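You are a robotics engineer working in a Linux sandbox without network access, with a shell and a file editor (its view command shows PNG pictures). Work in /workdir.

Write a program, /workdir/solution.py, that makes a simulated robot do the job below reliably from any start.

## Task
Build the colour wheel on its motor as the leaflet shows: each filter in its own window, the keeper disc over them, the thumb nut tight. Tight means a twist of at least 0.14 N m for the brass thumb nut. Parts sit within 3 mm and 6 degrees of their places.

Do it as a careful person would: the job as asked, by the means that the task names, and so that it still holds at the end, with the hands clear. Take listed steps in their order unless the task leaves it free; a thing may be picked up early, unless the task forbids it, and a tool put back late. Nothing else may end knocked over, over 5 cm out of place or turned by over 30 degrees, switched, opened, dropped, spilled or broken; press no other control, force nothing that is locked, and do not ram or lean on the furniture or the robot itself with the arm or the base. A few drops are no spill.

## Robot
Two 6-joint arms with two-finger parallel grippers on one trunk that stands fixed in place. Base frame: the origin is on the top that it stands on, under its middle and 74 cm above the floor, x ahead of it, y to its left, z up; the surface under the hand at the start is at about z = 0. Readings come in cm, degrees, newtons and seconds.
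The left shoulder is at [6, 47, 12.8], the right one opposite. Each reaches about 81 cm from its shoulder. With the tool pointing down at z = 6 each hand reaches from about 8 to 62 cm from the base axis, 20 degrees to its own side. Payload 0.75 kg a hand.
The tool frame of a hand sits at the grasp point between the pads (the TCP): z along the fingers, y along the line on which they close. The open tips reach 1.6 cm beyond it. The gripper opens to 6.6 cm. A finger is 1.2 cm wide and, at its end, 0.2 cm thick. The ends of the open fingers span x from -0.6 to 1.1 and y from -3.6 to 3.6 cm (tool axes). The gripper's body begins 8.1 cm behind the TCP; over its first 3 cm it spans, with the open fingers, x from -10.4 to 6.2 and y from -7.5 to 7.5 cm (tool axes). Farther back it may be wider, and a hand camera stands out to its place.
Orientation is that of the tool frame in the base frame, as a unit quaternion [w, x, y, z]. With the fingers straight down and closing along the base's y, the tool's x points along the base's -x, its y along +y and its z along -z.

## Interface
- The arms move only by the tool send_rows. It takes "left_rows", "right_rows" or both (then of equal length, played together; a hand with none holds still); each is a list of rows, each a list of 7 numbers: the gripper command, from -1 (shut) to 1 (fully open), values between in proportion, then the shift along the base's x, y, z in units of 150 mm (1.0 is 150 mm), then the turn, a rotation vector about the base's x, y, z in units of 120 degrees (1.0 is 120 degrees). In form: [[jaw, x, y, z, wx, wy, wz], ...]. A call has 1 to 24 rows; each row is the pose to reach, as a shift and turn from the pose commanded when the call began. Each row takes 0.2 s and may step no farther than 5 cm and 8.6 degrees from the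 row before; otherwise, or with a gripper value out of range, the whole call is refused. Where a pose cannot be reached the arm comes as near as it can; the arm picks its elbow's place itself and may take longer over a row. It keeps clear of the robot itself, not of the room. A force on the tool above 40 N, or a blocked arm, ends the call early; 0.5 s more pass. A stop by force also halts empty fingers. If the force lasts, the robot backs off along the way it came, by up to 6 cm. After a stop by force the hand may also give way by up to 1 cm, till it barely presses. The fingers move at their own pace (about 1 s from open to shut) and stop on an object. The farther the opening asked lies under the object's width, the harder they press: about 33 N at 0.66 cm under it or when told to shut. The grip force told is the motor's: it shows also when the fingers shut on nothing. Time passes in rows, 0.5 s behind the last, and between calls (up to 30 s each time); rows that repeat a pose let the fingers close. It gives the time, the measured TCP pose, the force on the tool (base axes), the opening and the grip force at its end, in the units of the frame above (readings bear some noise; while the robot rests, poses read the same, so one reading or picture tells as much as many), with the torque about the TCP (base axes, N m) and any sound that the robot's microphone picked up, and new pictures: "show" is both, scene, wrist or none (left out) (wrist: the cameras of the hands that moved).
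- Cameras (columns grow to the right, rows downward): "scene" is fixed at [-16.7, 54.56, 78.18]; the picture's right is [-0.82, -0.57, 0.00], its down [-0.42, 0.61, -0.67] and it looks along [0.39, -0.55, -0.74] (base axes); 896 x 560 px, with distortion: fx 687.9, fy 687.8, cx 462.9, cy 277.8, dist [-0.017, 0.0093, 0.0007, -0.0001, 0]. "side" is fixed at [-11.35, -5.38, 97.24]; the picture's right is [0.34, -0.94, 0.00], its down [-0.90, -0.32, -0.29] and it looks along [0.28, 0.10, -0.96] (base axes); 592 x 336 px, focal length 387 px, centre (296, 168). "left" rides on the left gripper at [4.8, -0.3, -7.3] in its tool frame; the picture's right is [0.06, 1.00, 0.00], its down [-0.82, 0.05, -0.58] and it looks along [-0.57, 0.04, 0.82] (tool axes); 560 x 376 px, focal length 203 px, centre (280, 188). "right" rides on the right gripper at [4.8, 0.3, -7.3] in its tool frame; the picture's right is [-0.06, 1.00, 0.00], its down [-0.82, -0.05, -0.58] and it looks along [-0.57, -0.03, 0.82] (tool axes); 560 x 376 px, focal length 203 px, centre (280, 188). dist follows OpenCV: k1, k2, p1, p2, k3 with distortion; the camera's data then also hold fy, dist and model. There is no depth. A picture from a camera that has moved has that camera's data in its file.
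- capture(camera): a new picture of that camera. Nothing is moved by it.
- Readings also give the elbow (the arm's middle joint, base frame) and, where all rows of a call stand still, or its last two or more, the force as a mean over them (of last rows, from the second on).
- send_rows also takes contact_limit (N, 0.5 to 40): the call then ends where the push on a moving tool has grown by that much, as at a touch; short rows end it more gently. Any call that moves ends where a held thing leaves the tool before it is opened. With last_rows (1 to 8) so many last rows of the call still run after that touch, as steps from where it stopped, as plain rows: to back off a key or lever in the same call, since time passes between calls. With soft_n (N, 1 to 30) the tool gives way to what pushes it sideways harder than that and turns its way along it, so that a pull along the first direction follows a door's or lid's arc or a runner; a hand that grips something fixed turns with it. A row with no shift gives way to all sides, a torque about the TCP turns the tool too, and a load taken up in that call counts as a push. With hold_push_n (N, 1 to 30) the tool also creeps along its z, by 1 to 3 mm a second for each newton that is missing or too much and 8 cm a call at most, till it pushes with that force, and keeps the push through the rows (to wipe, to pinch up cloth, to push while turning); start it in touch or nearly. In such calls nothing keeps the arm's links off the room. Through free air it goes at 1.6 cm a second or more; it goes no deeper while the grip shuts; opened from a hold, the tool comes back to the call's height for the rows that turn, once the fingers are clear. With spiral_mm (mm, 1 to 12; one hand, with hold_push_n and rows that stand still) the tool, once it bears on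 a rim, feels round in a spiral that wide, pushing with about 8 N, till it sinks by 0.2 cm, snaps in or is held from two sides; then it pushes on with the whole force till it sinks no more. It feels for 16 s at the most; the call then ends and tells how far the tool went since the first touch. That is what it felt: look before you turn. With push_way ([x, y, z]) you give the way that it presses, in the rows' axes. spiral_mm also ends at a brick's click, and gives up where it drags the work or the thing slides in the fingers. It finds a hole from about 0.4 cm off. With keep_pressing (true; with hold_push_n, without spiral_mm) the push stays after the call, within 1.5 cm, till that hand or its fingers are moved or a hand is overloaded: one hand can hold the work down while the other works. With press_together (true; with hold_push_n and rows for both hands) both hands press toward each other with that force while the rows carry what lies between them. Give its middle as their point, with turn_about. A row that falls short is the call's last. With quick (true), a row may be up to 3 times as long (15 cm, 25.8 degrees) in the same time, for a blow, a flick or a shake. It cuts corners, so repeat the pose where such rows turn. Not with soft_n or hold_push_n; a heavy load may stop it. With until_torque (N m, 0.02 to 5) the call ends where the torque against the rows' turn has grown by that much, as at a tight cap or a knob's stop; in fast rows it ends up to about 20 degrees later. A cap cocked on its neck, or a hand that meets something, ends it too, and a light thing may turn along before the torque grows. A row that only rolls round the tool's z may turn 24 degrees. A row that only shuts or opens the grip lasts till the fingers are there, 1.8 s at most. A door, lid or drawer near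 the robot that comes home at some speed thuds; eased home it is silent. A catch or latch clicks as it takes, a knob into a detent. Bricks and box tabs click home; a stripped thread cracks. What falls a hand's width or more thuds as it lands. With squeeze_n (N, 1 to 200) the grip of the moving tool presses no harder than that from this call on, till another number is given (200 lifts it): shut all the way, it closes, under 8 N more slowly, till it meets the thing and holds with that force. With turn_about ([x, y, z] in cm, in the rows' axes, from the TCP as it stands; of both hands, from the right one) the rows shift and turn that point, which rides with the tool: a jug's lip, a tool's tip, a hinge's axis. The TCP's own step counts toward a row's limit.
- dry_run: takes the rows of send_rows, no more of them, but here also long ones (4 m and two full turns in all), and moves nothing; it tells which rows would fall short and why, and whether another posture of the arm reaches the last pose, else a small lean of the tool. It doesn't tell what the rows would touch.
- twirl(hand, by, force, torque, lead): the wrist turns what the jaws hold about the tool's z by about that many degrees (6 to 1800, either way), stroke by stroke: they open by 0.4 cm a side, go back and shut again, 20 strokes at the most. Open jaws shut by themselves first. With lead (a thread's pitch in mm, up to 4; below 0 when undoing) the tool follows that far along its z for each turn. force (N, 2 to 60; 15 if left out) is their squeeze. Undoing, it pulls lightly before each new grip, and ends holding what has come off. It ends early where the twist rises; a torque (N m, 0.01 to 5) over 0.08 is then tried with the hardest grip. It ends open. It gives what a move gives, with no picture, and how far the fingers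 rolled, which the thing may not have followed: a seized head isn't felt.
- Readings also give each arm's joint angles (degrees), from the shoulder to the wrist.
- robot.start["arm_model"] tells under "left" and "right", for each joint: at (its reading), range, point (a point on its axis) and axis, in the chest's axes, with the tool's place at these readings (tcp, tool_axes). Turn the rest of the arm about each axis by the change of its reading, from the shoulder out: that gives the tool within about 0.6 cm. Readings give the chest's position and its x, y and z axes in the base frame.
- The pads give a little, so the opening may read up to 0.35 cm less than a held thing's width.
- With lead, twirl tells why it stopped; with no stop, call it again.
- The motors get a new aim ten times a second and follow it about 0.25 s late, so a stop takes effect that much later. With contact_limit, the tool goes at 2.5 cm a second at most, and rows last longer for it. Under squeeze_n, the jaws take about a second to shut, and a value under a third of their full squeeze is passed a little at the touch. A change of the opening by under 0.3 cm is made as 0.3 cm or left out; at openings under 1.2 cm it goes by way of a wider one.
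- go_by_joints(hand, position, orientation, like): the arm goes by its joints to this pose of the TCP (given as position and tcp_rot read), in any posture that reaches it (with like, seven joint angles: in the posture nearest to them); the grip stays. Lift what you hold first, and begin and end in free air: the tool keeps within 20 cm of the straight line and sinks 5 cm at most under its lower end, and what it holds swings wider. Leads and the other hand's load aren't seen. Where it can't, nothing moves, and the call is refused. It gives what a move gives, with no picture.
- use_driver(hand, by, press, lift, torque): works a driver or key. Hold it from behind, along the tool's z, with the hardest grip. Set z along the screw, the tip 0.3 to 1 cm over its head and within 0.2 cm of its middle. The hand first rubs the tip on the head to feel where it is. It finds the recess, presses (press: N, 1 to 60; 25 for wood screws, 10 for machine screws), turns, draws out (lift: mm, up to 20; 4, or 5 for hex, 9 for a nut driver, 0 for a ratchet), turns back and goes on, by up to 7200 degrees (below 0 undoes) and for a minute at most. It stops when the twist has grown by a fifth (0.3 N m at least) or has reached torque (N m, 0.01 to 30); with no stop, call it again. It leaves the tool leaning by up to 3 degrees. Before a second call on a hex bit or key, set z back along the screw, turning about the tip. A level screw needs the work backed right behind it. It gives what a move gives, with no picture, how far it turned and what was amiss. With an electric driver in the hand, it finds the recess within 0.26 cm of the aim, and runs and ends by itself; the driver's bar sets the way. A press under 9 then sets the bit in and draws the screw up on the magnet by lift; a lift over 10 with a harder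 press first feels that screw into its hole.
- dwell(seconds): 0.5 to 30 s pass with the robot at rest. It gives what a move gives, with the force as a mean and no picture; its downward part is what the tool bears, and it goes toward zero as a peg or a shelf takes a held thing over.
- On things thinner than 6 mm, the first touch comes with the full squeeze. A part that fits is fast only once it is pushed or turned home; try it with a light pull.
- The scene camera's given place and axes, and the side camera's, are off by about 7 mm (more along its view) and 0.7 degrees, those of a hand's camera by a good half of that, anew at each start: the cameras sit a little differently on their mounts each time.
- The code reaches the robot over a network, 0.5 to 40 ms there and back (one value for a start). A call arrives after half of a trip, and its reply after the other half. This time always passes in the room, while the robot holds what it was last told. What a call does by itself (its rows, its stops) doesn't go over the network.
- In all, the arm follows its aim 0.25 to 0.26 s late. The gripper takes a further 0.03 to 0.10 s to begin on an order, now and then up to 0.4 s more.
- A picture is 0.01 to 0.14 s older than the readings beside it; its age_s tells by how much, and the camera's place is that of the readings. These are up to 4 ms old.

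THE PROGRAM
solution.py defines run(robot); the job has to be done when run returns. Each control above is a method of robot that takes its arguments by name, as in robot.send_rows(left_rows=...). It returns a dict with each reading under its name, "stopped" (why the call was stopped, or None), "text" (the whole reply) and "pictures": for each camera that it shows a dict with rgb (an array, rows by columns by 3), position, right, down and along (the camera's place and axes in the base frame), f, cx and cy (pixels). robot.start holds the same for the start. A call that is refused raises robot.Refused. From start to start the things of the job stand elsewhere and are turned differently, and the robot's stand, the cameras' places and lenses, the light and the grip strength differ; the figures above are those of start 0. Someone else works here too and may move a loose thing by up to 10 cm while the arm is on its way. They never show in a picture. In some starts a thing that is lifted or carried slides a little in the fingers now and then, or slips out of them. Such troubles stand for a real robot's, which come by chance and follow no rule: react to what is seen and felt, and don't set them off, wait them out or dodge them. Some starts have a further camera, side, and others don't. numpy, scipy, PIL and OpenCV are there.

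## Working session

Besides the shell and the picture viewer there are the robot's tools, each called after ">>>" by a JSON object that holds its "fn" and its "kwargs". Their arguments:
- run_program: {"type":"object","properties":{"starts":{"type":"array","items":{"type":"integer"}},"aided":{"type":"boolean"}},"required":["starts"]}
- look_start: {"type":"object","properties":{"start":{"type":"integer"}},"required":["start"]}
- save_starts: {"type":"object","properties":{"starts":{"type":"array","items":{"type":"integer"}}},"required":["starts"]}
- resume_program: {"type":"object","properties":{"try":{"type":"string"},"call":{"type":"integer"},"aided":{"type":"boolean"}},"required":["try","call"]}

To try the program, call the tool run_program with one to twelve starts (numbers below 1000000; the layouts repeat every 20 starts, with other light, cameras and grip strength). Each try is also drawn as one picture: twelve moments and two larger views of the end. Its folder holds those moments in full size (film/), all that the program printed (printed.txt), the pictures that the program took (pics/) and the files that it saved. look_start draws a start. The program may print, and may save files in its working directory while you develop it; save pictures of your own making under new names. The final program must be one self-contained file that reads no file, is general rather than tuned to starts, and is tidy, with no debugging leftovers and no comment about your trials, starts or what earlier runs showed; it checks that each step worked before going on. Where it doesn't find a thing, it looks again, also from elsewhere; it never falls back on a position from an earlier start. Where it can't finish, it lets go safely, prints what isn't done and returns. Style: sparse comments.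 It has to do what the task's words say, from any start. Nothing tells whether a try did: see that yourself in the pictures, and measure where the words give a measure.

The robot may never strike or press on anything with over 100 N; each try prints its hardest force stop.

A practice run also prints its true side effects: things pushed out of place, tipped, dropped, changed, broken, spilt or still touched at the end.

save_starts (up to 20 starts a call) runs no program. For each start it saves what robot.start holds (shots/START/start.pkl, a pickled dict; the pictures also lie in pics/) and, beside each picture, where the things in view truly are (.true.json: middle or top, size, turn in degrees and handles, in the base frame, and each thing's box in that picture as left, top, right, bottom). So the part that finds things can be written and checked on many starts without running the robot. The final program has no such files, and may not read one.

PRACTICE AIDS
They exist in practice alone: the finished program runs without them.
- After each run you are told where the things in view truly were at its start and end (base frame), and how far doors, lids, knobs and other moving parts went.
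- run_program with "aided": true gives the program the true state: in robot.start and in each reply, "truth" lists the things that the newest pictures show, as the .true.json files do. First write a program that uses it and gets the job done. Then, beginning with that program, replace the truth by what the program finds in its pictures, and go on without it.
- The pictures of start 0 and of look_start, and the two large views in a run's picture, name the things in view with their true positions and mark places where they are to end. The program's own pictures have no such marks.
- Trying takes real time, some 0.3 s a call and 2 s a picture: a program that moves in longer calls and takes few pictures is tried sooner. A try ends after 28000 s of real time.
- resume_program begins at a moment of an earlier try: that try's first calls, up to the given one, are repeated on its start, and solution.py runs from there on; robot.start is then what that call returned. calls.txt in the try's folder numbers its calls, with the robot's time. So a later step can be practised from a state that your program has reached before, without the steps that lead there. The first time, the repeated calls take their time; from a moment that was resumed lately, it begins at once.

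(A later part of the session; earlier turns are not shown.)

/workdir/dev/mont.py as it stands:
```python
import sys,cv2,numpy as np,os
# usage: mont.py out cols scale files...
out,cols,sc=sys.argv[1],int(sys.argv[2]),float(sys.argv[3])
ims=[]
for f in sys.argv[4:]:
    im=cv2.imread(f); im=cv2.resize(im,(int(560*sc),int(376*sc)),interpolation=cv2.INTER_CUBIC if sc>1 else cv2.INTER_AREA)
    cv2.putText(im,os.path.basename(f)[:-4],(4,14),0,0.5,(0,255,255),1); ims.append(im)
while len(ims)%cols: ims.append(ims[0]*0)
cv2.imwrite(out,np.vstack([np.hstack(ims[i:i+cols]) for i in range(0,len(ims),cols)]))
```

>>> {"fn": "run_program", "kwargs": {"starts": [310,311,312,313,314,315,316,317,318,319]}}

```text
start 310: the program ran to its end; ended at 712 s after 469 calls; force stops 0; side effects: none; picture: runs/046_start310/film.png
truly, at the start (base frame, cm): filter wheel middle [21.8, 25.8, 1.0], turned -59.0 degrees; red filter middle [39.0, -20.4, 0.9], turned 29.0 degrees; green filter middle [31.4, -12.6, 0.9], turned -112.0 degrees; blue filter middle [26.8, -22.8, 0.9], turned 70.0 degrees; yellow filter middle [12.6, -14.9, 0.9], turned -157.0 degrees; purple filter middle [42.4, -6.0, 0.9], turned -10.0 degrees; orange filter middle [51.9, -24.4, 0.9], turned 102.0 degrees; teal filter middle [44.7, -31.1, 0.9], turned 53.0 degrees; pink filter middle [50.4, -16.3, 0.9], turned 150.0 degrees; keeper disc middle [44.6, 19.3, 0.7], turned 149.0 degrees; brass thumb nut middle [40.8, 6.1, 0.8], turned -24.0 degrees; motor plate middle [26.0, 0.0, 4.7], turned -90.0 degrees; colour wheel leaflet middle [65.3, -2.4, 13.3], turned -90.0 degrees
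truly, at the end (base frame, cm): filter wheel middle [26.0, 0.0, 5.6], turned -89.0 degrees; red filter middle [21.7, -3.6, 5.6], turned 105.0 degrees; green filter middle [25.0, -5.5, 5.6], turned -109.0 degrees; blue filter middle [28.8, -4.8, 5.6], turned 84.0 degrees; yellow filter middle [31.2, -1.9, 5.6], turned -154.0 degrees; purple filter middle [31.2, 2.0, 5.6], turned 63.0 degrees; orange filter middle [28.8, 4.9, 5.6], turned 141.0 degrees; teal filter middle [25.0, 5.5, 5.6], turned 25.0 degrees; pink filter middle [21.7, 3.5, 5.6], turned 131.0 degrees; keeper disc middle [26.0, 0.0, 7.3], turned 138.0 degrees; brass thumb nut middle [26.0, 0.0, 8.7], turned -87.0 degrees; motor plate middle [26.0, 0.0, 4.7], turned -90.0 degrees
The colour wheel is built and its nut is tight.

start 311: the program ran to its end; ended at 762 s after 510 calls; force stops 0; side effects: none; picture: runs/046_start311/film.png
truly, at the start (base frame, cm): filter wheel middle [25.2, 34.8, 1.0], turned -107.0 degrees; red filter middle [33.4, -16.7, 0.9], turned 70.0 degrees; green filter middle [23.4, -30.7, 0.9], turned 14.0 degrees; blue filter middle [29.2, -24.9, 0.9], turned 179.0 degrees; yellow filter middle [44.4, 7.2, 0.9], turned -69.0 degrees; purple filter middle [41.2, -12.4, 0.9], turned -101.0 degrees; orange filter middle [48.9, -25.9, 0.9], turned -131.0 degrees; teal filter middle [37.8, -30.7, 0.9], turned 7.0 degrees; pink filter middle [49.1, -6.4, 0.9], turned 74.0 degrees; keeper disc middle [50.2, 16.8, 0.7], turned 15.0 degrees; brass thumb nut middle [15.9, -10.5, 0.8], turned -30.0 degrees; motor plate middle [31.0, 5.0, 4.7], turned -90.0 degrees; colour wheel leaflet middle [69.1, 5.8, 13.3], turned -91.0 degrees
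truly, at the end (base frame, cm): filter wheel middle [31.0, 5.0, 5.6], turned -90.0 degrees; red filter middle [26.7, 1.5, 5.6], turned 130.0 degrees; green filter middle [30.0, -0.5, 5.6], turned 16.0 degrees; blue filter middle [33.8, 0.2, 5.6], turned 142.0 degrees; yellow filter middle [36.2, 3.1, 5.6], turned -134.0 degrees; purple filter middle [36.3, 6.9, 5.6], turned -51.0 degrees; orange filter middle [33.9, 9.8, 5.6], turned -123.0 degrees; teal filter middle [30.1, 10.5, 5.6], turned 22.0 degrees; pink filter middle [26.8, 8.6, 5.6], turned 103.0 degrees; keeper disc middle [31.0, 5.0, 7.3], turned 7.0 degrees; brass thumb nut middle [31.0, 5.0, 8.7], turned -4.0 degrees; motor plate middle [31.0, 5.0, 4.7], turned -90.0 degrees
The colour wheel is built and its nut is tight.

start 312: the program ran to its end; ended at 893 s after 592 calls; force stops 0; side effects: none; picture: runs/046_start312/film.png
truly, at the start (base frame, cm): filter wheel middle [29.7, 26.9, 1.0], turned -169.0 degrees; red filter middle [29.4, -13.5, 0.9], turned 10.0 degrees; green filter middle [42.7, -12.9, 0.9], turned 34.0 degrees; blue filter middle [45.5, 17.5, 0.9], turned 52.0 degrees; yellow filter middle [30.6, -21.5, 0.9], turned 17.0 degrees; purple filter middle [52.2, -30.4, 0.9], turned -172.0 degrees; orange filter middle [45.4, 1.7, 0.9], turned 121.0 degrees; teal filter middle [11.3, -23.5, 0.9], turned -9.0 degrees; pink filter middle [31.4, -28.1, 0.9], turned -143.0 degrees; keeper disc middle [47.7, 29.3, 0.7], turned 132.0 degrees; brass thumb nut middle [39.5, -20.8, 0.8], turned -128.0 degrees; motor plate middle [31.0, 5.0, 4.7], turned -90.0 degrees; colour wheel leaflet middle [65.3, -1.5, 13.3], turned -88.0 degrees
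truly, at the end (base frame, cm): filter wheel middle [31.0, 5.0, 5.6], turned -91.0 degrees; red filter middle [26.7, 1.5, 5.6], turned 61.0 degrees; green filter middle [30.0, -0.4, 5.6], turned 42.0 degrees; blue filter middle [33.7, 0.2, 5.6], turned 131.0 degrees; yellow filter middle [36.2, 3.1, 5.6], turned 30.0 degrees; purple filter middle [36.2, 6.9, 5.6], turned -103.0 degrees; orange filter middle [33.8, 9.9, 5.6], turned 126.0 degrees; teal filter middle [30.1, 10.5, 5.6], turned -84.0 degrees; pink filter middle [26.8, 8.7, 5.6], turned -111.0 degrees; keeper disc middle [31.0, 5.0, 7.3], turned 78.0 degrees; brass thumb nut middle [31.0, 5.0, 8.7], turned -43.0 degrees; motor plate middle [31.0, 5.0, 4.7], turned -90.0 degrees
green: the green is not where it was
The colour wheel is built and its nut is tight.

start 313: the program ran to its end; ended at 857 s after 530 calls; force stops 0; side effects: none; picture: runs/046_start313/film.png
truly, at the start (base frame, cm): filter wheel middle [20.0, 23.8, 1.0], turned 2.0 degrees; red filter middle [34.3, -24.7, 0.9], turned 65.0 degrees; green filter middle [50.9, -17.6, 0.9], turned -140.0 degrees; blue filter middle [21.1, -35.2, 0.9], turned 67.0 degrees; yellow filter middle [18.1, -9.4, 0.9], turned 163.0 degrees; purple filter middle [49.0, -11.2, 0.9], turned 117.0 degrees; orange filter middle [41.3, -7.2, 0.9], turned 79.0 degrees; teal filter middle [15.4, -17.8, 0.9], turned -107.0 degrees; pink filter middle [43.2, -23.2, 0.9], turned 85.0 degrees; keeper disc middle [36.8, 27.6, 0.7], turned 77.0 degrees; brass thumb nut middle [7.4, -5.7, 0.8], turned 148.0 degrees; motor plate middle [31.0, 5.0, 4.7], turned -90.0 degrees; colour wheel leaflet middle [67.9, -7.2, 13.3], turned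 -95.0 degrees
truly, at the end (base frame, cm): filter wheel middle [31.0, 5.0, 5.6], turned -90.0 degrees; red filter middle [26.7, 1.4, 5.6], turned 139.0 degrees; green filter middle [30.0, -0.5, 5.6], turned -167.0 degrees; blue filter middle [33.7, 0.2, 5.6], turned -134.0 degrees; yellow filter middle [36.2, 3.1, 5.6], turned 117.0 degrees; purple filter middle [36.2, 6.9, 5.6], turned 160.0 degrees; orange filter middle [33.8, 9.9, 5.6], turned 123.0 degrees; teal filter middle [30.0, 10.5, 5.6], turned -91.0 degrees; pink filter middle [26.7, 8.6, 5.6], turned 119.0 degrees; keeper disc middle [31.0, 5.0, 7.3], turned 50.0 degrees; brass thumb nut middle [31.0, 5.0, 8.7], turned 100.0 degrees; motor plate middle [31.0, 5.0, 4.7], turned -90.0 degrees
keeper: the keeper does not sit in its place
The colour wheel is built and its nut is tight.

start 314: the program ran to its end; ended at 808 s after 543 calls; force stops 0; side effects: none; picture: runs/046_start314/film.png
truly, at the start (base frame, cm): filter wheel middle [12.9, 25.4, 1.0], turned -167.0 degrees; red filter middle [49.5, -6.4, 0.9], turned -156.0 degrees; green filter middle [31.3, -24.9, 0.9], turned -59.0 degrees; blue filter middle [37.7, 18.4, 0.9], turned -143.0 degrees; yellow filter middle [37.7, -10.9, 0.9], turned 34.0 degrees; purple filter middle [49.8, 15.2, 0.9], turned 119.0 degrees; orange filter middle [46.1, -17.3, 0.9], turned -63.0 degrees; teal filter middle [21.9, -6.8, 0.9], turned -7.0 degrees; pink filter middle [38.1, -31.1, 0.9], turned -69.0 degrees; keeper disc middle [30.1, 31.1, 0.7], turned -103.0 degrees; brass thumb nut middle [8.2, -14.3, 0.8], turned -130.0 degrees; motor plate middle [31.0, 5.0, 4.7], turned -90.0 degrees; colour wheel leaflet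 middle [66.2, -3.9, 13.3], turned -84.0 degrees
truly, at the end (base frame, cm): filter wheel middle [30.9, 5.0, 5.6], turned -89.0 degrees; red filter middle [26.7, 1.4, 5.6], turned -73.0 degrees; green filter middle [30.1, -0.4, 5.6], turned -43.0 degrees; blue filter middle [33.8, 0.3, 5.6], turned 149.0 degrees; yellow filter middle [36.2, 3.2, 5.6], turned 43.0 degrees; purple filter middle [36.2, 7.0, 5.6], turned 143.0 degrees; orange filter middle [33.7, 9.9, 5.6], turned -73.0 degrees; teal filter middle [29.9, 10.5, 5.6], turned 127.0 degrees; pink filter middle [26.6, 8.5, 5.6], turned -24.0 degrees; keeper disc middle [31.0, 5.1, 7.3], turned -113.0 degrees; brass thumb nut middle [30.9, 5.1, 8.7], turned -38.0 degrees; motor plate middle [30.9, 5.1, 4.7], turned -90.0 degrees
The colour wheel is built and its nut is tight.

start 315: the program ran to its end; ended at 885 s after 567 calls; force stops 0; side effects: none; picture: runs/046_start315/film.png
truly, at the start (base frame, cm): filter wheel middle [23.7, 37.8, 1.0], turned 177.0 degrees; red filter middle [51.2, 11.1, 0.9], turned -28.0 degrees; green filter middle [34.4, -15.1, 0.9], turned -114.0 degrees; blue filter middle [8.8, 5.1, 0.9], turned -73.0 degrees; yellow filter middle [49.4, 1.5, 0.9], turned 52.0 degrees; purple filter middle [36.6, -7.3, 0.9], turned -10.0 degrees; orange filter middle [25.8, -20.3, 0.9], turned -47.0 degrees; teal filter middle [18.2, -9.0, 0.9], turned -101.0 degrees; pink filter middle [36.8, -21.8, 0.9], turned -147.0 degrees; keeper disc middle [43.8, 26.8, 0.7], turned 78.0 degrees; brass thumb nut middle [44.1, -4.3, 0.8], turned 84.0 degrees; motor plate middle [31.0, 10.0, 4.7], turned -90.0 degrees; colour wheel leaflet middle [65.1, 5.9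, 13.3], turned -90.0 degrees
truly, at the end (base frame, cm): filter wheel middle [31.0, 10.0, 5.6], turned -89.0 degrees; red filter middle [26.8, 6.3, 5.6], turned 115.0 degrees; green filter middle [30.2, 4.5, 5.6], turned -160.0 degrees; blue filter middle [33.9, 5.3, 5.6], turned -166.0 degrees; yellow filter middle [36.3, 8.2, 5.6], turned 44.0 degrees; purple filter middle [36.2, 12.0, 5.6], turned 1.0 degrees; orange filter middle [33.7, 14.9, 5.6], turned -8.0 degrees; teal filter middle [29.9, 15.5, 5.6], turned -29.0 degrees; pink filter middle [26.6, 13.5, 5.6], turned -113.0 degrees; keeper disc middle [31.0, 10.0, 7.3], turned 34.0 degrees; brass thumb nut middle [31.0, 10.0, 8.7], turned 109.0 degrees; motor plate middle [31.0, 10.0, 4.7], turned -90.0 degrees
The colour wheel is built and its nut is tight.

start 316: the program ran to its end; ended at 741 s after 484 calls; force stops 0; side effects: none; picture: runs/046_start316/film.png
truly, at the start (base frame, cm): filter wheel middle [13.1, 23.7, 1.0], turned 92.0 degrees; red filter middle [10.8, -26.5, 0.9], turned -160.0 degrees; green filter middle [23.0, -10.7, 0.9], turned -70.0 degrees; blue filter middle [34.2, -8.5, 0.9], turned -144.0 degrees; yellow filter middle [48.2, -15.7, 0.9], turned 42.0 degrees; purple filter middle [50.8, -24.6, 0.9], turned 105.0 degrees; orange filter middle [49.8, 10.6, 0.9], turned -41.0 degrees; teal filter middle [45.0, -5.3, 0.9], turned -3.0 degrees; pink filter middle [9.4, -15.7, 0.9], turned -78.0 degrees; keeper disc middle [43.9, 32.7, 0.7], turned 50.0 degrees; brass thumb nut middle [12.1, 4.2, 0.8], turned 27.0 degrees; motor plate middle [31.0, 5.0, 4.7], turned -90.0 degrees; colour wheel leaflet middle [68.1, 4.7, 13.3], turned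 -92.0 degrees
truly, at the end (base frame, cm): filter wheel middle [31.0, 5.0, 5.6], turned -90.0 degrees; red filter middle [26.7, 1.3, 5.6], turned -128.0 degrees; green filter middle [30.1, -0.5, 5.6], turned -81.0 degrees; blue filter middle [33.8, 0.1, 5.6], turned -110.0 degrees; yellow filter middle [36.2, 3.1, 5.6], turned 71.0 degrees; purple filter middle [36.3, 6.9, 5.6], turned 168.0 degrees; orange filter middle [33.8, 9.8, 5.6], turned -22.0 degrees; teal filter middle [30.1, 10.4, 5.6], turned 10.0 degrees; pink filter middle [26.7, 8.6, 5.6], turned -43.0 degrees; keeper disc middle [31.0, 5.0, 7.3], turned -13.0 degrees; brass thumb nut middle [31.0, 5.0, 8.7], turned 127.0 degrees; motor plate middle [31.0, 5.0, 4.7], turned -90.0 degrees
The colour wheel is built and its nut is tight.

start 317: the program ran to its end; ended at 804 s after 505 calls; force stops 0; side effects: none; picture: runs/046_start317/film.png
truly, at the start (base frame, cm): filter wheel middle [7.6, 22.9, 1.0], turned 76.0 degrees; red filter middle [31.8, -13.5, 0.9], turned -119.0 degrees; green filter middle [46.0, -19.0, 0.9], turned -151.0 degrees; blue filter middle [7.0, -18.4, 0.9], turned 7.0 degrees; yellow filter middle [22.4, -16.7, 0.9], turned -165.0 degrees; purple filter middle [41.2, 9.6, 0.9], turned -105.0 degrees; orange filter middle [37.9, -19.6, 0.9], turned -145.0 degrees; teal filter middle [-0.3, -22.3, 0.9], turned 103.0 degrees; pink filter middle [25.2, -25.7, 0.9], turned 138.0 degrees; keeper disc middle [24.3, 17.2, 0.7], turned -90.0 degrees; brass thumb nut middle [28.7, -37.9, 0.8], turned -100.0 degrees; colour wheel leaflet middle [56.8, 10.1, 13.3], turned -96.0 degrees
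truly, at the end (base frame, cm): filter wheel middle [26.0, 0.0, 5.6], turned -91.0 degrees; red filter middle [21.7, -3.5, 5.6], turned -57.0 degrees; green filter middle [25.0, -5.5, 5.6], turned -82.0 degrees; blue filter middle [28.7, -4.9, 5.6], turned 29.0 degrees; yellow filter middle [31.2, -2.0, 5.6], turned -168.0 degrees; purple filter middle [31.3, 1.9, 5.6], turned -64.0 degrees; orange filter middle [28.8, 4.8, 5.6], turned -163.0 degrees; teal filter middle [25.1, 5.5, 5.6], turned 68.0 degrees; pink filter middle [21.8, 3.6, 5.6], turned 158.0 degrees; keeper disc middle [26.0, 0.0, 7.3], turned -122.0 degrees; brass thumb nut middle [26.0, 0.0, 8.7], turned -62.0 degrees; motor plate middle [26.0, 0.0, 4.7], turned -90.0 degrees
keeper: the keeper is not where it was
The colour wheel is built and its nut is tight.

start 318: the program ran to its end; ended at 699 s after 456 calls; force stops 0; side effects: none; picture: runs/046_start318/film.png
truly, at the start (base frame, cm): filter wheel middle [10.6, 27.6, 1.0], turned 152.0 degrees; red filter middle [18.2, -36.2, 0.9], turned -115.0 degrees; green filter middle [14.4, -25.2, 0.9], turned 174.0 degrees; blue filter middle [9.8, -19.3, 0.9], turned 82.0 degrees; yellow filter middle [35.5, -34.9, 0.9], turned 22.0 degrees; purple filter middle [14.0, 11.3, 0.9], turned 176.0 degrees; orange filter middle [26.7, -24.3, 0.9], turned 78.0 degrees; teal filter middle [8.2, -29.6, 0.9], turned -137.0 degrees; pink filter middle [34.1, -18.4, 0.9], turned 89.0 degrees; keeper disc middle [37.9, -8.7, 0.7], turned -66.0 degrees; brass thumb nut middle [41.4, -28.6, 0.8], turned -127.0 degrees; colour wheel leaflet middle [57.3, -18.0, 13.3], turned -96.0 degrees; motor plate middle [21.0, -5.0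, 4.7], turned -90.0 degrees
truly, at the end (base frame, cm): filter wheel middle [21.0, -5.0, 5.6], turned -91.0 degrees; red filter middle [16.7, -8.5, 5.6], turned -153.0 degrees; green filter middle [20.0, -10.5, 5.6], turned 150.0 degrees; blue filter middle [23.8, -9.8, 5.6], turned 83.0 degrees; yellow filter middle [26.3, -7.0, 5.6], turned 78.0 degrees; purple filter middle [26.3, -3.1, 5.6], turned -164.0 degrees; orange filter middle [23.9, -0.2, 5.6], turned 60.0 degrees; teal filter middle [20.2, 0.5, 5.6], turned -159.0 degrees; pink filter middle [16.8, -1.4, 5.6], turned 116.0 degrees; keeper disc middle [21.0, -5.0, 7.3], turned -69.0 degrees; brass thumb nut middle [21.0, -5.0, 8.7], turned -132.0 degrees; motor plate middle [21.0, -5.0, 4.7], turned -90.0 degrees; colour wheel leaflet middle [57.3, -18.0, 13.3], turned -96.0 degrees
The colour wheel is built and its nut is tight.

start 319: the program ran to its end; ended at 847 s after 538 calls; force stops 0; side effects: none; picture: runs/046_start319/film.png
truly, at the start (base frame, cm): filter wheel middle [8.2, 26.3, 1.0], turned 136.0 degrees; red filter middle [26.9, -30.5, 0.9], turned 180.0 degrees; green filter middle [5.6, -23.9, 0.9], turned -53.0 degrees; blue filter middle [27.4, 18.0, 0.9], turned -176.0 degrees; yellow filter middle [28.8, -10.1, 0.9], turned -115.0 degrees; purple filter middle [30.8, -16.2, 0.9], turned -136.0 degrees; orange filter middle [32.7, 24.7, 0.9], turned 174.0 degrees; teal filter middle [2.2, 10.2, 0.9], turned 26.0 degrees; pink filter middle [15.6, -10.3, 0.9], turned -56.0 degrees; keeper disc middle [34.3, 4.6, 0.7], turned -76.0 degrees; brass thumb nut middle [38.5, -7.7, 0.8], turned -135.0 degrees; colour wheel leaflet middle [52.5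, -0.4, 13.3], turned -92.0 degrees; motor plate middle [16.0, 5.0, 4.7], turned -90.0 degrees
truly, at the end (base frame, cm): filter wheel middle [16.0, 5.0, 5.6], turned -89.0 degrees; red filter middle [11.8, 1.4, 5.6], turned 155.0 degrees; green filter middle [15.2, -0.4, 5.6], turned -143.0 degrees; blue filter middle [18.9, 0.3, 5.6], turned 146.0 degrees; yellow filter middle [21.3, 3.3, 5.6], turned -99.0 degrees; purple filter middle [21.2, 7.0, 5.6], turned -102.0 degrees; orange filter middle [18.7, 10.0, 5.6], turned 175.0 degrees; teal filter middle [14.9, 10.6, 5.6], turned -44.0 degrees; pink filter middle [11.7, 8.5, 5.6], turned 3.0 degrees; keeper disc middle [16.0, 5.1, 7.3], turned -80.0 degrees; brass thumb nut middle [16.0, 5.0, 8.7], turned -133.0 degrees; motor plate middle [16.0, 5.0, 4.7], turned -90.0 degrees
wheel: the wheel is not where it was
The colour wheel is built and its nut is tight.
```

```bash
cd /workdir; cmp solution.py dev/final_c.py && echo same; ls runs/046_start313/pics | grep png | tail -42 | tr '\n' ' '
```

```text
same
315_right.png 319_right.png 321_right.png 329_right.png 332_right.png 341_right.png 348_left.png 350_left.png 352_left.png 354_left.png 356_left.png 360_left.png 362_left.png 371_left.png 375_left.png 377_left.png 379_left.png 383_left.png 385_left.png 387_left.png 390_left.png 393_left.png 395_left.png 397_left.png 399_left.png 407_left.png 412_right.png 414_right.png 418_right.png 431_left.png 433_left.png 438_left.png 440_left.png 451_left.png 467_left.png 480_left.png 495_left.png 507_left.png 520_left.png 533_left.png 554_left.png 576_left.png 
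```

>>> {"fn": "run_program", "kwargs": {"starts": [300,301,302,303,304,305,306,307,308,309]}}

```text
start 300: the program ran to its end; ended at 843 s after 536 calls; force stops 0; side effects: none; picture: runs/047_start300/film.png
truly, at the start (base frame, cm): filter wheel middle [18.6, 29.0, 1.0], turned 142.0 degrees; red filter middle [39.6, -5.9, 0.9], turned -25.0 degrees; green filter middle [24.0, -9.0, 0.9], turned -131.0 degrees; blue filter middle [38.3, 8.9, 0.9], turned -57.0 degrees; yellow filter middle [28.3, -26.6, 0.9], turned -161.0 degrees; purple filter middle [10.7, -9.9, 0.9], turned 168.0 degrees; orange filter middle [37.3, 1.9, 0.9], turned -56.0 degrees; teal filter middle [28.7, -16.5, 0.9], turned 21.0 degrees; pink filter middle [15.7, -18.7, 0.9], turned 103.0 degrees; keeper disc middle [37.2, 26.3, 0.7], turned -12.0 degrees; brass thumb nut middle [36.1, -24.3, 0.8], turned 69.0 degrees; motor plate middle [21.0, 5.0, 4.7], turned -90.0 degrees; colour wheel leaflet middle [55.8, -3.8, 13.3], turned -88.0 degrees
truly, at the end (base frame, cm): filter wheel middle [21.0, 4.9, 5.6], turned -90.0 degrees; red filter middle [16.7, 1.4, 5.6], turned -7.0 degrees; green filter middle [20.0, -0.5, 5.6], turned -146.0 degrees; blue filter middle [23.7, 0.1, 5.6], turned -66.0 degrees; yellow filter middle [26.2, 3.0, 5.6], turned -139.0 degrees; purple filter middle [26.2, 6.8, 5.6], turned 138.0 degrees; orange filter middle [23.8, 9.8, 5.6], turned -34.0 degrees; teal filter middle [20.0, 10.4, 5.6], turned 30.0 degrees; pink filter middle [16.7, 8.6, 5.6], turned 119.0 degrees; keeper disc middle [21.0, 5.0, 7.3], turned -70.0 degrees; brass thumb nut middle [21.0, 4.9, 8.7], turned 33.0 degrees; motor plate middle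 [21.0, 4.9, 4.7], turned -90.0 degrees
yellow: the yellow is not where it was
The colour wheel is built and its nut is tight.

start 301: the program ran to its end; ended at 786 s after 466 calls; force stops 0; side effects: none; picture: runs/047_start301/film.png
truly, at the start (base frame, cm): filter wheel middle [22.5, 18.1, 1.0], turned -71.0 degrees; red filter middle [43.1, 0.5, 0.9], turned -5.0 degrees; green filter middle [37.3, -22.6, 0.9], turned 149.0 degrees; blue filter middle [45.4, -13.2, 0.9], turned 54.0 degrees; yellow filter middle [48.6, -7.1, 0.9], turned -103.0 degrees; purple filter middle [30.4, -23.9, 0.9], turned -11.0 degrees; orange filter middle [15.5, -19.7, 0.9], turned 91.0 degrees; teal filter middle [25.6, -32.9, 0.9], turned -178.0 degrees; pink filter middle [6.4, -23.9, 0.9], turned -180.0 degrees; keeper disc middle [40.8, 20.6, 0.7], turned 27.0 degrees; brass thumb nut middle [27.0, -17.7, 0.8], turned -133.0 degrees; motor plate middle [31.0, -5.0, 4.7], turned -90.0 degrees; colour wheel leaflet middle [66.7, -10.1, 13.3], turned -80.0 degrees
truly, at the end (base frame, cm): filter wheel middle [31.0, -5.0, 5.6], turned -90.0 degrees; red filter middle [26.7, -8.5, 5.6], turned -33.0 degrees; green filter middle [30.0, -10.4, 5.6], turned 159.0 degrees; blue filter middle [33.7, -9.8, 5.6], turned 66.0 degrees; yellow filter middle [36.2, -6.9, 5.6], turned -81.0 degrees; purple filter middle [36.2, -3.1, 5.6], turned 34.0 degrees; orange filter middle [33.8, -0.2, 5.6], turned 26.0 degrees; teal filter middle [30.0, 0.5, 5.6], turned 162.0 degrees; pink filter middle [26.7, -1.4, 5.6], turned 155.0 degrees; keeper disc middle [31.0, -5.0, 7.3], turned -18.0 degrees; brass thumb nut middle [31.0, -5.0, 8.7], turned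 -114.0 degrees; motor plate middle [31.0, -5.0, 4.7], turned -90.0 degrees
keeper: the keeper is not where it was
The colour wheel is built and its nut is tight.

start 302: the program ran to its end; ended at 737 s after 466 calls; force stops 0; side effects: none; picture: runs/047_start302/film.png
truly, at the start (base frame, cm): filter wheel middle [29.1, 28.2, 1.0], turned -38.0 degrees; red filter middle [3.6, -28.0, 0.9], turned 25.0 degrees; green filter middle [1.6, -19.2, 0.9], turned 120.0 degrees; blue filter middle [47.1, -33.9, 0.9], turned 71.0 degrees; yellow filter middle [36.9, -17.1, 0.9], turned -85.0 degrees; purple filter middle [29.4, -12.5, 0.9], turned 111.0 degrees; orange filter middle [30.7, -26.0, 0.9], turned 17.0 degrees; teal filter middle [44.2, -18.5, 0.9], turned -65.0 degrees; pink filter middle [19.1, -15.1, 0.9], turned -177.0 degrees; keeper disc middle [42.6, 9.2, 0.7], turned 36.0 degrees; brass thumb nut middle [22.2, -22.5, 0.8], turned -69.0 degrees; motor plate middle [26.0, 0.0, 4.7], turned -90.0 degrees; colour wheel leaflet middle [62.9, -9.9, 13.3], turned -94.0 degrees
truly, at the end (base frame, cm): filter wheel middle [26.0, 0.0, 5.6], turned -90.0 degrees; red filter middle [21.7, -3.5, 5.6], turned 40.0 degrees; green filter middle [25.0, -5.4, 5.6], turned 1.0 degrees; blue filter middle [28.8, -4.8, 5.6], turned -161.0 degrees; yellow filter middle [31.2, -1.9, 5.6], turned -70.0 degrees; purple filter middle [31.2, 1.9, 5.6], turned -180.0 degrees; orange filter middle [28.8, 4.9, 5.6], turned 10.0 degrees; teal filter middle [25.0, 5.5, 5.6], turned -58.0 degrees; pink filter middle [21.7, 3.6, 5.6], turned -174.0 degrees; keeper disc middle [26.0, 0.0, 7.3], turned 32.0 degrees; brass thumb nut middle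 [26.0, 0.0, 8.7], turned -69.0 degrees; motor plate middle [26.0, 0.0, 4.7], turned -90.0 degrees
The colour wheel is built and its nut is tight.

start 303: the program ran to its end; ended at 851 s after 547 calls; force stops 0; side effects: none; picture: runs/047_start303/film.png
truly, at the start (base frame, cm): filter wheel middle [3.0, 28.3, 1.0], turned -81.0 degrees; red filter middle [16.4, -26.7, 0.9], turned -36.0 degrees; green filter middle [25.6, -12.4, 0.9], turned 171.0 degrees; blue filter middle [31.5, -10.8, 0.9], turned 160.0 degrees; yellow filter middle [27.4, -23.1, 0.9], turned 24.0 degrees; purple filter middle [12.0, -18.1, 0.9], turned -27.0 degrees; orange filter middle [21.5, -20.1, 0.9], turned 124.0 degrees; teal filter middle [29.1, 10.3, 0.9], turned 157.0 degrees; pink filter middle [39.6, -32.3, 0.9], turned -130.0 degrees; keeper disc middle [25.2, 22.1, 0.7], turned 98.0 degrees; brass thumb nut middle [16.1, -32.3, 0.8], turned 119.0 degrees
truly, at the end (base frame, cm): filter wheel middle [16.0, 0.0, 5.6], turned -90.0 degrees; red filter middle [11.7, -3.6, 5.6], turned -111.0 degrees; green filter middle [15.0, -5.5, 5.6], turned 126.0 degrees; blue filter middle [18.8, -4.8, 5.6], turned -173.0 degrees; yellow filter middle [21.2, -1.9, 5.6], turned 52.0 degrees; purple filter middle [21.2, 1.9, 5.6], turned -9.0 degrees; orange filter middle [18.8, 4.8, 5.6], turned 96.0 degrees; teal filter middle [15.0, 5.5, 5.6], turned -152.0 degrees; pink filter middle [11.7, 3.6, 5.6], turned -134.0 degrees; keeper disc middle [16.0, 0.0, 7.3], turned 74.0 degrees; brass thumb nut middle [16.0, 0.0, 8.7], turned 154.0 degrees
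wheel: the wheel is not where it was
The colour wheel is built and its nut is tight.

start 304: the program ran to its end; ended at 829 s after 518 calls; force stops 0; side effects: none; picture: runs/047_start304/film.png
truly, at the start (base frame, cm): filter wheel middle [23.3, 26.3, 1.0], turned -82.0 degrees; red filter middle [42.9, -13.1, 0.9], turned 91.0 degrees; green filter middle [20.8, -21.9, 0.9], turned -135.0 degrees; blue filter middle [26.5, -9.4, 0.9], turned 9.0 degrees; yellow filter middle [3.6, -11.3, 0.9], turned -176.0 degrees; purple filter middle [31.5, -10.1, 0.9], turned 0.0 degrees; orange filter middle [30.9, -24.6, 0.9], turned -68.0 degrees; teal filter middle [4.6, -27.3, 0.9], turned 158.0 degrees; pink filter middle [28.2, -16.9, 0.9], turned 127.0 degrees; keeper disc middle [39.7, 12.6, 0.7], turned 133.0 degrees; brass thumb nut middle [47.1, -18.0, 0.8], turned 17.0 degrees; motor plate middle [21.0, 5.0, 4.7], turned -90.0 degrees; colour wheel leaflet middle [58.2, 9.0, 13.3], turned -90.0 degrees
truly, at the end (base frame, cm): filter wheel middle [21.0, 5.1, 5.6], turned -90.0 degrees; red filter middle [16.8, 1.4, 5.6], turned 129.0 degrees; green filter middle [20.1, -0.4, 5.6], turned -140.0 degrees; blue filter middle [23.9, 0.2, 5.6], turned 42.0 degrees; yellow filter middle [26.2, 3.2, 5.6], turned 59.0 degrees; purple filter middle [26.2, 7.0, 5.6], turned 32.0 degrees; orange filter middle [23.7, 9.9, 5.6], turned -97.0 degrees; teal filter middle [19.9, 10.5, 5.6], turned -81.0 degrees; pink filter middle [16.7, 8.6, 5.6], turned 166.0 degrees; keeper disc middle [21.0, 5.0, 7.3], turned 88.0 degrees; brass thumb nut middle [21.0, 5.0, 8.7], turned -48.0 degrees; motor plate middle [21.0, 5.0, 4.7], turned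 -90.0 degrees
yellow: the yellow does not sit in its place
The colour wheel is built and its nut is tight.

start 305: the program ran to its end; ended at 864 s after 518 calls; force stops 0; side effects: none; picture: runs/047_start305/film.png
truly, at the start (base frame, cm): filter wheel middle [27.8, 32.4, 1.0], turned 140.0 degrees; red filter middle [15.2, -33.6, 0.9], turned -45.0 degrees; green filter middle [23.4, -20.1, 0.9], turned 11.0 degrees; blue filter middle [31.3, -15.0, 0.9], turned 135.0 degrees; yellow filter middle [0.9, -21.6, 0.9], turned -121.0 degrees; purple filter middle [12.3, -22.9, 0.9], turned 101.0 degrees; orange filter middle [33.9, 17.8, 0.9], turned -126.0 degrees; teal filter middle [23.7, -15.0, 0.9], turned -87.0 degrees; pink filter middle [28.6, -25.2, 0.9], turned -173.0 degrees; keeper disc middle [36.8, 6.5, 0.7], turned 73.0 degrees; brass thumb nut middle [38.9, -18.8, 0.8], turned 6.0 degrees; colour wheel leaflet middle [54.0, 12.3, 13.3], turned -90.0 degrees; motor plate middle [21.0, 5.0, 4.7], turned -90.0 degrees
truly, at the end (base frame, cm): filter wheel middle [21.0, 5.0, 5.6], turned -91.0 degrees; red filter middle [16.6, 1.5, 5.6], turned -141.0 degrees; green filter middle [19.9, -0.4, 5.6], turned -1.0 degrees; blue filter middle [23.7, 0.1, 5.6], turned 150.0 degrees; yellow filter middle [26.2, 3.0, 5.6], turned 178.0 degrees; purple filter middle [26.2, 6.8, 5.6], turned 114.0 degrees; orange filter middle [23.8, 9.8, 5.6], turned -118.0 degrees; teal filter middle [20.1, 10.6, 5.6], turned -103.0 degrees; pink filter middle [16.8, 8.7, 5.6], turned -148.0 degrees; keeper disc middle [21.0, 5.0, 7.3], turned 69.0 degrees; brass thumb nut middle [21.0, 5.0, 8.7], turned 23.0 degrees; motor plate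 middle [21.0, 5.0, 4.7], turned -90.0 degrees; colour wheel leaflet middle [54.0, 12.3, 13.3], turned -90.0 degrees
red: the red does not sit in its place
teal: the teal is not where it was
The colour wheel is built and its nut is tight.

start 306: the program ran to its end; ended at 758 s after 489 calls; force stops 0; side effects: none; picture: runs/047_start306/film.png
truly, at the start (base frame, cm): filter wheel middle [26.8, 27.8, 1.0], turned -98.0 degrees; red filter middle [31.8, -15.8, 0.9], turned -162.0 degrees; green filter middle [52.3, -28.5, 0.9], turned -153.0 degrees; blue filter middle [44.4, -16.2, 0.9], turned -9.0 degrees; yellow filter middle [21.9, -7.3, 0.9], turned 33.0 degrees; purple filter middle [15.5, -25.6, 0.9], turned 121.0 degrees; orange filter middle [49.3, 8.8, 0.9], turned 154.0 degrees; teal filter middle [28.3, -8.1, 0.9], turned 34.0 degrees; pink filter middle [25.9, -23.7, 0.9], turned -100.0 degrees; keeper disc middle [47.2, -7.3, 0.7], turned -7.0 degrees; brass thumb nut middle [7.3, -13.3, 0.8], turned 103.0 degrees; motor plate middle [31.0, 5.0, 4.7], turned -90.0 degrees; colour wheel leaflet middle [65.9, 5.3, 13.3], turned -88.0 degrees
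truly, at the end (base frame, cm): filter wheel middle [30.9, 5.0, 5.6], turned -90.0 degrees; red filter middle [26.7, 1.5, 5.6], turned -107.0 degrees; green filter middle [29.9, -0.4, 5.6], turned -97.0 degrees; blue filter middle [33.7, 0.2, 5.6], turned 41.0 degrees; yellow filter middle [36.1, 3.1, 5.6], turned 51.0 degrees; purple filter middle [36.2, 6.9, 5.6], turned 58.0 degrees; orange filter middle [33.7, 9.9, 5.6], turned -177.0 degrees; teal filter middle [30.0, 10.6, 5.6], turned 77.0 degrees; pink filter middle [26.7, 8.7, 5.6], turned -76.0 degrees; keeper disc middle [31.0, 5.1, 7.3], turned -8.0 degrees; brass thumb nut middle [31.0, 5.0, 8.7], turned 143.0 degrees; motor plate middle [31.0, 5.0, 4.7], turned -90.0 degrees
The colour wheel is built and its nut is tight.

start 307: the program ran to its end; ended at 791 s after 509 calls; force stops 0; side effects: none; picture: runs/047_start307/film.png
truly, at the start (base frame, cm): filter wheel middle [13.8, 28.0, 1.0], turned -63.0 degrees; red filter middle [21.3, -20.2, 0.9], turned -7.0 degrees; green filter middle [10.1, -24.7, 0.9], turned 97.0 degrees; blue filter middle [29.8, -20.2, 0.9], turned -46.0 degrees; yellow filter middle [43.4, 1.9, 0.9], turned 69.0 degrees; purple filter middle [35.1, -32.9, 0.9], turned -175.0 degrees; orange filter middle [23.2, -14.8, 0.9], turned 158.0 degrees; teal filter middle [41.4, -13.1, 0.9], turned 19.0 degrees; pink filter middle [39.1, -6.9, 0.9], turned -73.0 degrees; keeper disc middle [39.6, 24.9, 0.7], turned -141.0 degrees; brass thumb nut middle [24.2, -36.2, 0.8], turned 38.0 degrees; motor plate middle [26.0, 0.0, 4.7], turned -90.0 degrees; colour wheel leaflet middle [58.7, -4.5, 13.3], turned -92.0 degrees
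truly, at the end (base frame, cm): filter wheel middle [26.0, 0.0, 5.6], turned -91.0 degrees; red filter middle [21.7, -3.5, 5.6], turned 46.0 degrees; green filter middle [25.0, -5.4, 5.6], turned 66.0 degrees; blue filter middle [28.7, -4.8, 5.6], turned -35.0 degrees; yellow filter middle [31.2, -1.9, 5.6], turned 84.0 degrees; purple filter middle [31.3, 1.9, 5.6], turned -104.0 degrees; orange filter middle [28.9, 4.8, 5.6], turned 133.0 degrees; teal filter middle [25.1, 5.5, 5.6], turned -69.0 degrees; pink filter middle [21.8, 3.7, 5.6], turned -58.0 degrees; keeper disc middle [26.0, 0.0, 7.3], turned -175.0 degrees; brass thumb nut middle [26.0, 0.0, 8.7], turned 87.0 degrees; motor plate middle [26.0, 0.0, 4.7], turned -90.0 degrees
blue: the blue is not where it was
The colour wheel is built and its nut is tight.

start 308: the program ran to its end; ended at 848 s after 536 calls; force stops 0; side effects: none; picture: runs/047_start308/film.png
truly, at the start (base frame, cm): filter wheel middle [21.0, 34.1, 1.0], turned 13.0 degrees; red filter middle [25.9, -30.8, 0.9], turned 90.0 degrees; green filter middle [3.9, -9.1, 0.9], turned 128.0 degrees; blue filter middle [44.5, -4.6, 0.9], turned -82.0 degrees; yellow filter middle [15.3, -15.4, 0.9], turned -92.0 degrees; purple filter middle [41.5, -23.0, 0.9], turned -178.0 degrees; orange filter middle [43.4, 3.0, 0.9], turned -115.0 degrees; teal filter middle [29.7, -24.1, 0.9], turned 89.0 degrees; pink filter middle [20.2, -11.7, 0.9], turned 176.0 degrees; keeper disc middle [43.9, 14.9, 0.7], turned -24.0 degrees; brass thumb nut middle [25.7, -18.9, 0.8], turned -122.0 degrees; motor plate middle [26.0, 5.0, 4.7], turned -90.0 degrees; colour wheel leaflet middle [63.5, 6.8, 13.3],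 turned -86.0 degrees
truly, at the end (base frame, cm): filter wheel middle [26.0, 5.0, 5.6], turned -90.0 degrees; red filter middle [21.7, 1.4, 5.6], turned 166.0 degrees; green filter middle [25.0, -0.5, 5.6], turned -174.0 degrees; blue filter middle [28.8, 0.1, 5.6], turned -57.0 degrees; yellow filter middle [31.2, 3.1, 5.6], turned -107.0 degrees; purple filter middle [31.2, 6.9, 5.6], turned -121.0 degrees; orange filter middle [28.8, 9.9, 5.6], turned -116.0 degrees; teal filter middle [25.0, 10.5, 5.6], turned 113.0 degrees; pink filter middle [21.7, 8.6, 5.6], turned -179.0 degrees; keeper disc middle [26.0, 5.0, 7.3], turned -17.0 degrees; brass thumb nut middle [26.0, 5.0, 8.7], turned -57.0 degrees; motor plate middle [26.0, 5.0, 4.7], turned -90.0 degrees
green: the green does not sit in its place
The colour wheel is built and its nut is tight.

start 309: the program ran to its end; ended at 735 s after 481 calls; force stops 0; side effects: none; picture: runs/047_start309/film.png
truly, at the start (base frame, cm): filter wheel middle [22.2, 36.2, 1.0], turned -176.0 degrees; red filter middle [16.5, -30.5, 0.9], turned -109.0 degrees; green filter middle [46.4, -5.6, 0.9], turned -14.0 degrees; blue filter middle [35.2, -24.0, 0.9], turned 154.0 degrees; yellow filter middle [26.2, 17.4, 0.9], turned -14.0 degrees; purple filter middle [13.9, -3.7, 0.9], turned -14.0 degrees; orange filter middle [47.2, 11.1, 0.9], turned 6.0 degrees; teal filter middle [47.5, -14.9, 0.9], turned 105.0 degrees; pink filter middle [34.7, -13.9, 0.9], turned -67.0 degrees; keeper disc middle [39.8, 28.3, 0.7], turned 18.0 degrees; brass thumb nut middle [29.8, -21.8, 0.8], turned 66.0 degrees; motor plate middle [31.0, 5.0, 4.7], turned -90.0 degrees; colour wheel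 leaflet middle [66.6, 2.8, 13.3], turned -82.0 degrees
truly, at the end (base frame, cm): filter wheel middle [31.0, 5.0, 5.6], turned -89.0 degrees; red filter middle [26.7, 1.3, 5.6], turned -57.0 degrees; green filter middle [30.1, -0.5, 5.6], turned -9.0 degrees; blue filter middle [33.8, 0.3, 5.6], turned -153.0 degrees; yellow filter middle [36.2, 3.2, 5.6], turned -17.0 degrees; purple filter middle [36.1, 7.1, 5.6], turned -54.0 degrees; orange filter middle [33.6, 9.9, 5.6], turned 38.0 degrees; teal filter middle [29.9, 10.5, 5.6], turned 132.0 degrees; pink filter middle [26.6, 8.5, 5.6], turned -52.0 degrees; keeper disc middle [31.0, 5.1, 7.3], turned -35.0 degrees; brass thumb nut middle [31.0, 5.0, 8.7], turned 176.0 degrees; motor plate middle [31.0, 5.0, 4.7], turned -90.0 degrees
The colour wheel is built and its nut is tight.
```

```bash
cd /workdir; cmp solution.py dev/final_c.py && echo same; cd runs; for r in 047_start304 047_start305 047_start308; do echo $r; ls $r/pics | grep png | sed -n '31,78p' | sed 's/_left.png/l/;s/_right.png/r/' | tr '\n' ' '; echo; done; cd 046_start313/pics; python /workdir/dev/mont.py /workdir/dev/a.png 3 .8 371_left.png 375_left.png 377_left.png 379_left.png 385_left.png 395_left.png 399_left.png 407_left.png 576_left.png
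```

```text
same
047_start304
079l 082l 084l 086l 089l 092l 094l 098l 101l 105l 114l 119r 121r 125r 129r 133r 137r 141r 149l 151l 155l 158l 160l 163l 166l 168l 171l 176r 178r 182r 184r 190r 193r 197r 200r 202r 207r 210r 216r 220r 223r 225r 230r 232r 237r 241r 244r 247r 
047_start305
079l 082l 084l 086l 089l 092l 094l 098l 102l 106l 115l 119r 121r 125r 129r 137r 142r 145r 147r 151r 154r 164r 168r 172r 174r 179r 181r 190r 194r 198r 200r 205r 207r 217r 221r 228l 230l 233l 238l 240l 242l 246l 248l 250l 255r 257r 262r 264r 
047_start308
076l 079l 081l 083l 086l 089l 091l 095l 099l 105l 117l 122r 124r 129r 131r 146r 150r 154r 156r 161r 163r 176r 180r 185r 187r 191r 194r 201r 206r 213l 215l 217l 221l 223l 225l 229l 231l 233l 238r 240r 244r 246r 255r 259r 262r 264r 269r 271r 
```

View /workdir/dev/a.png

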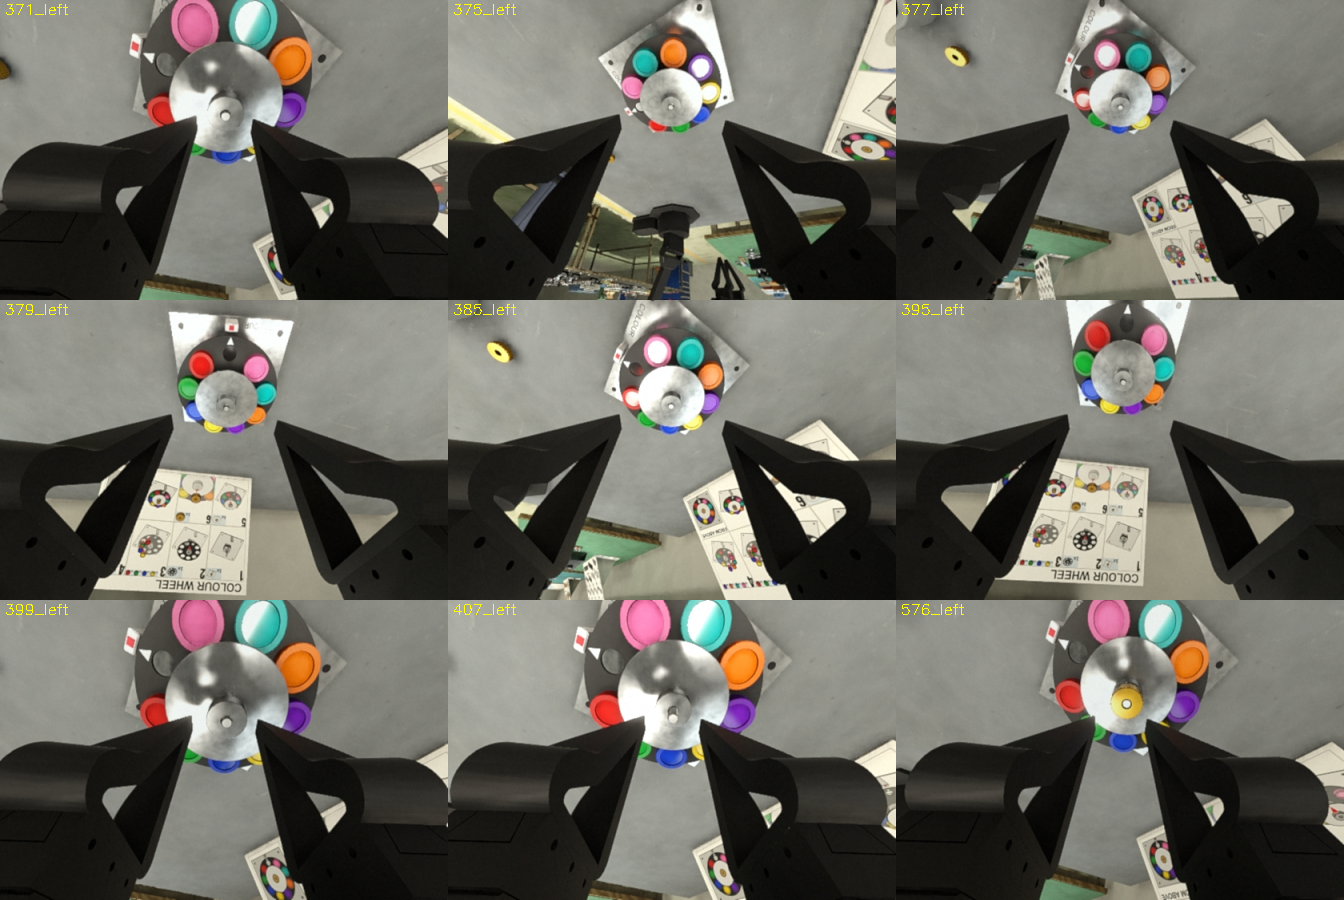

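View /workdir/runs/047_start308/film.png

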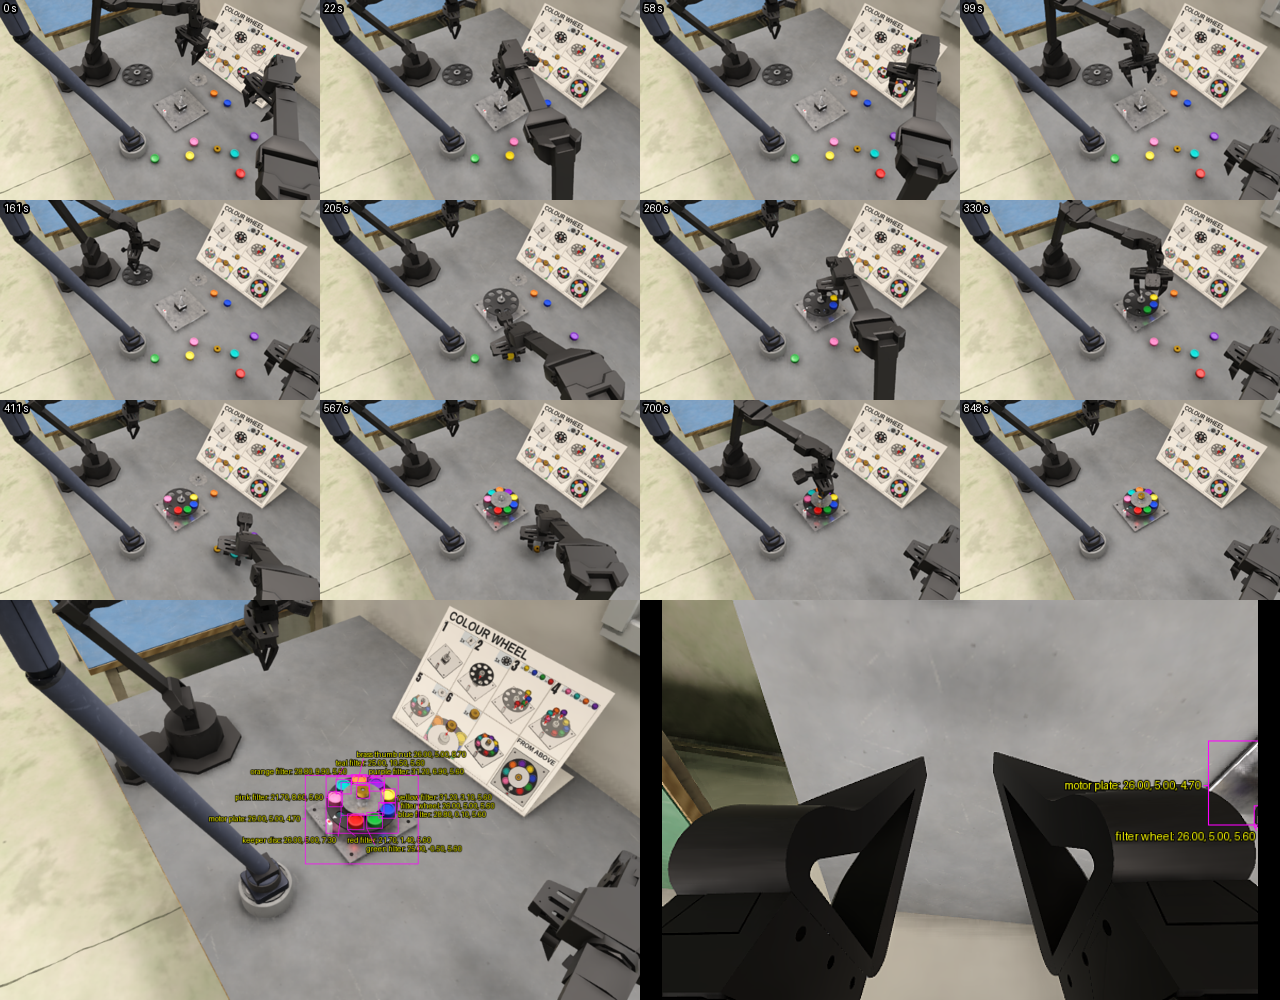

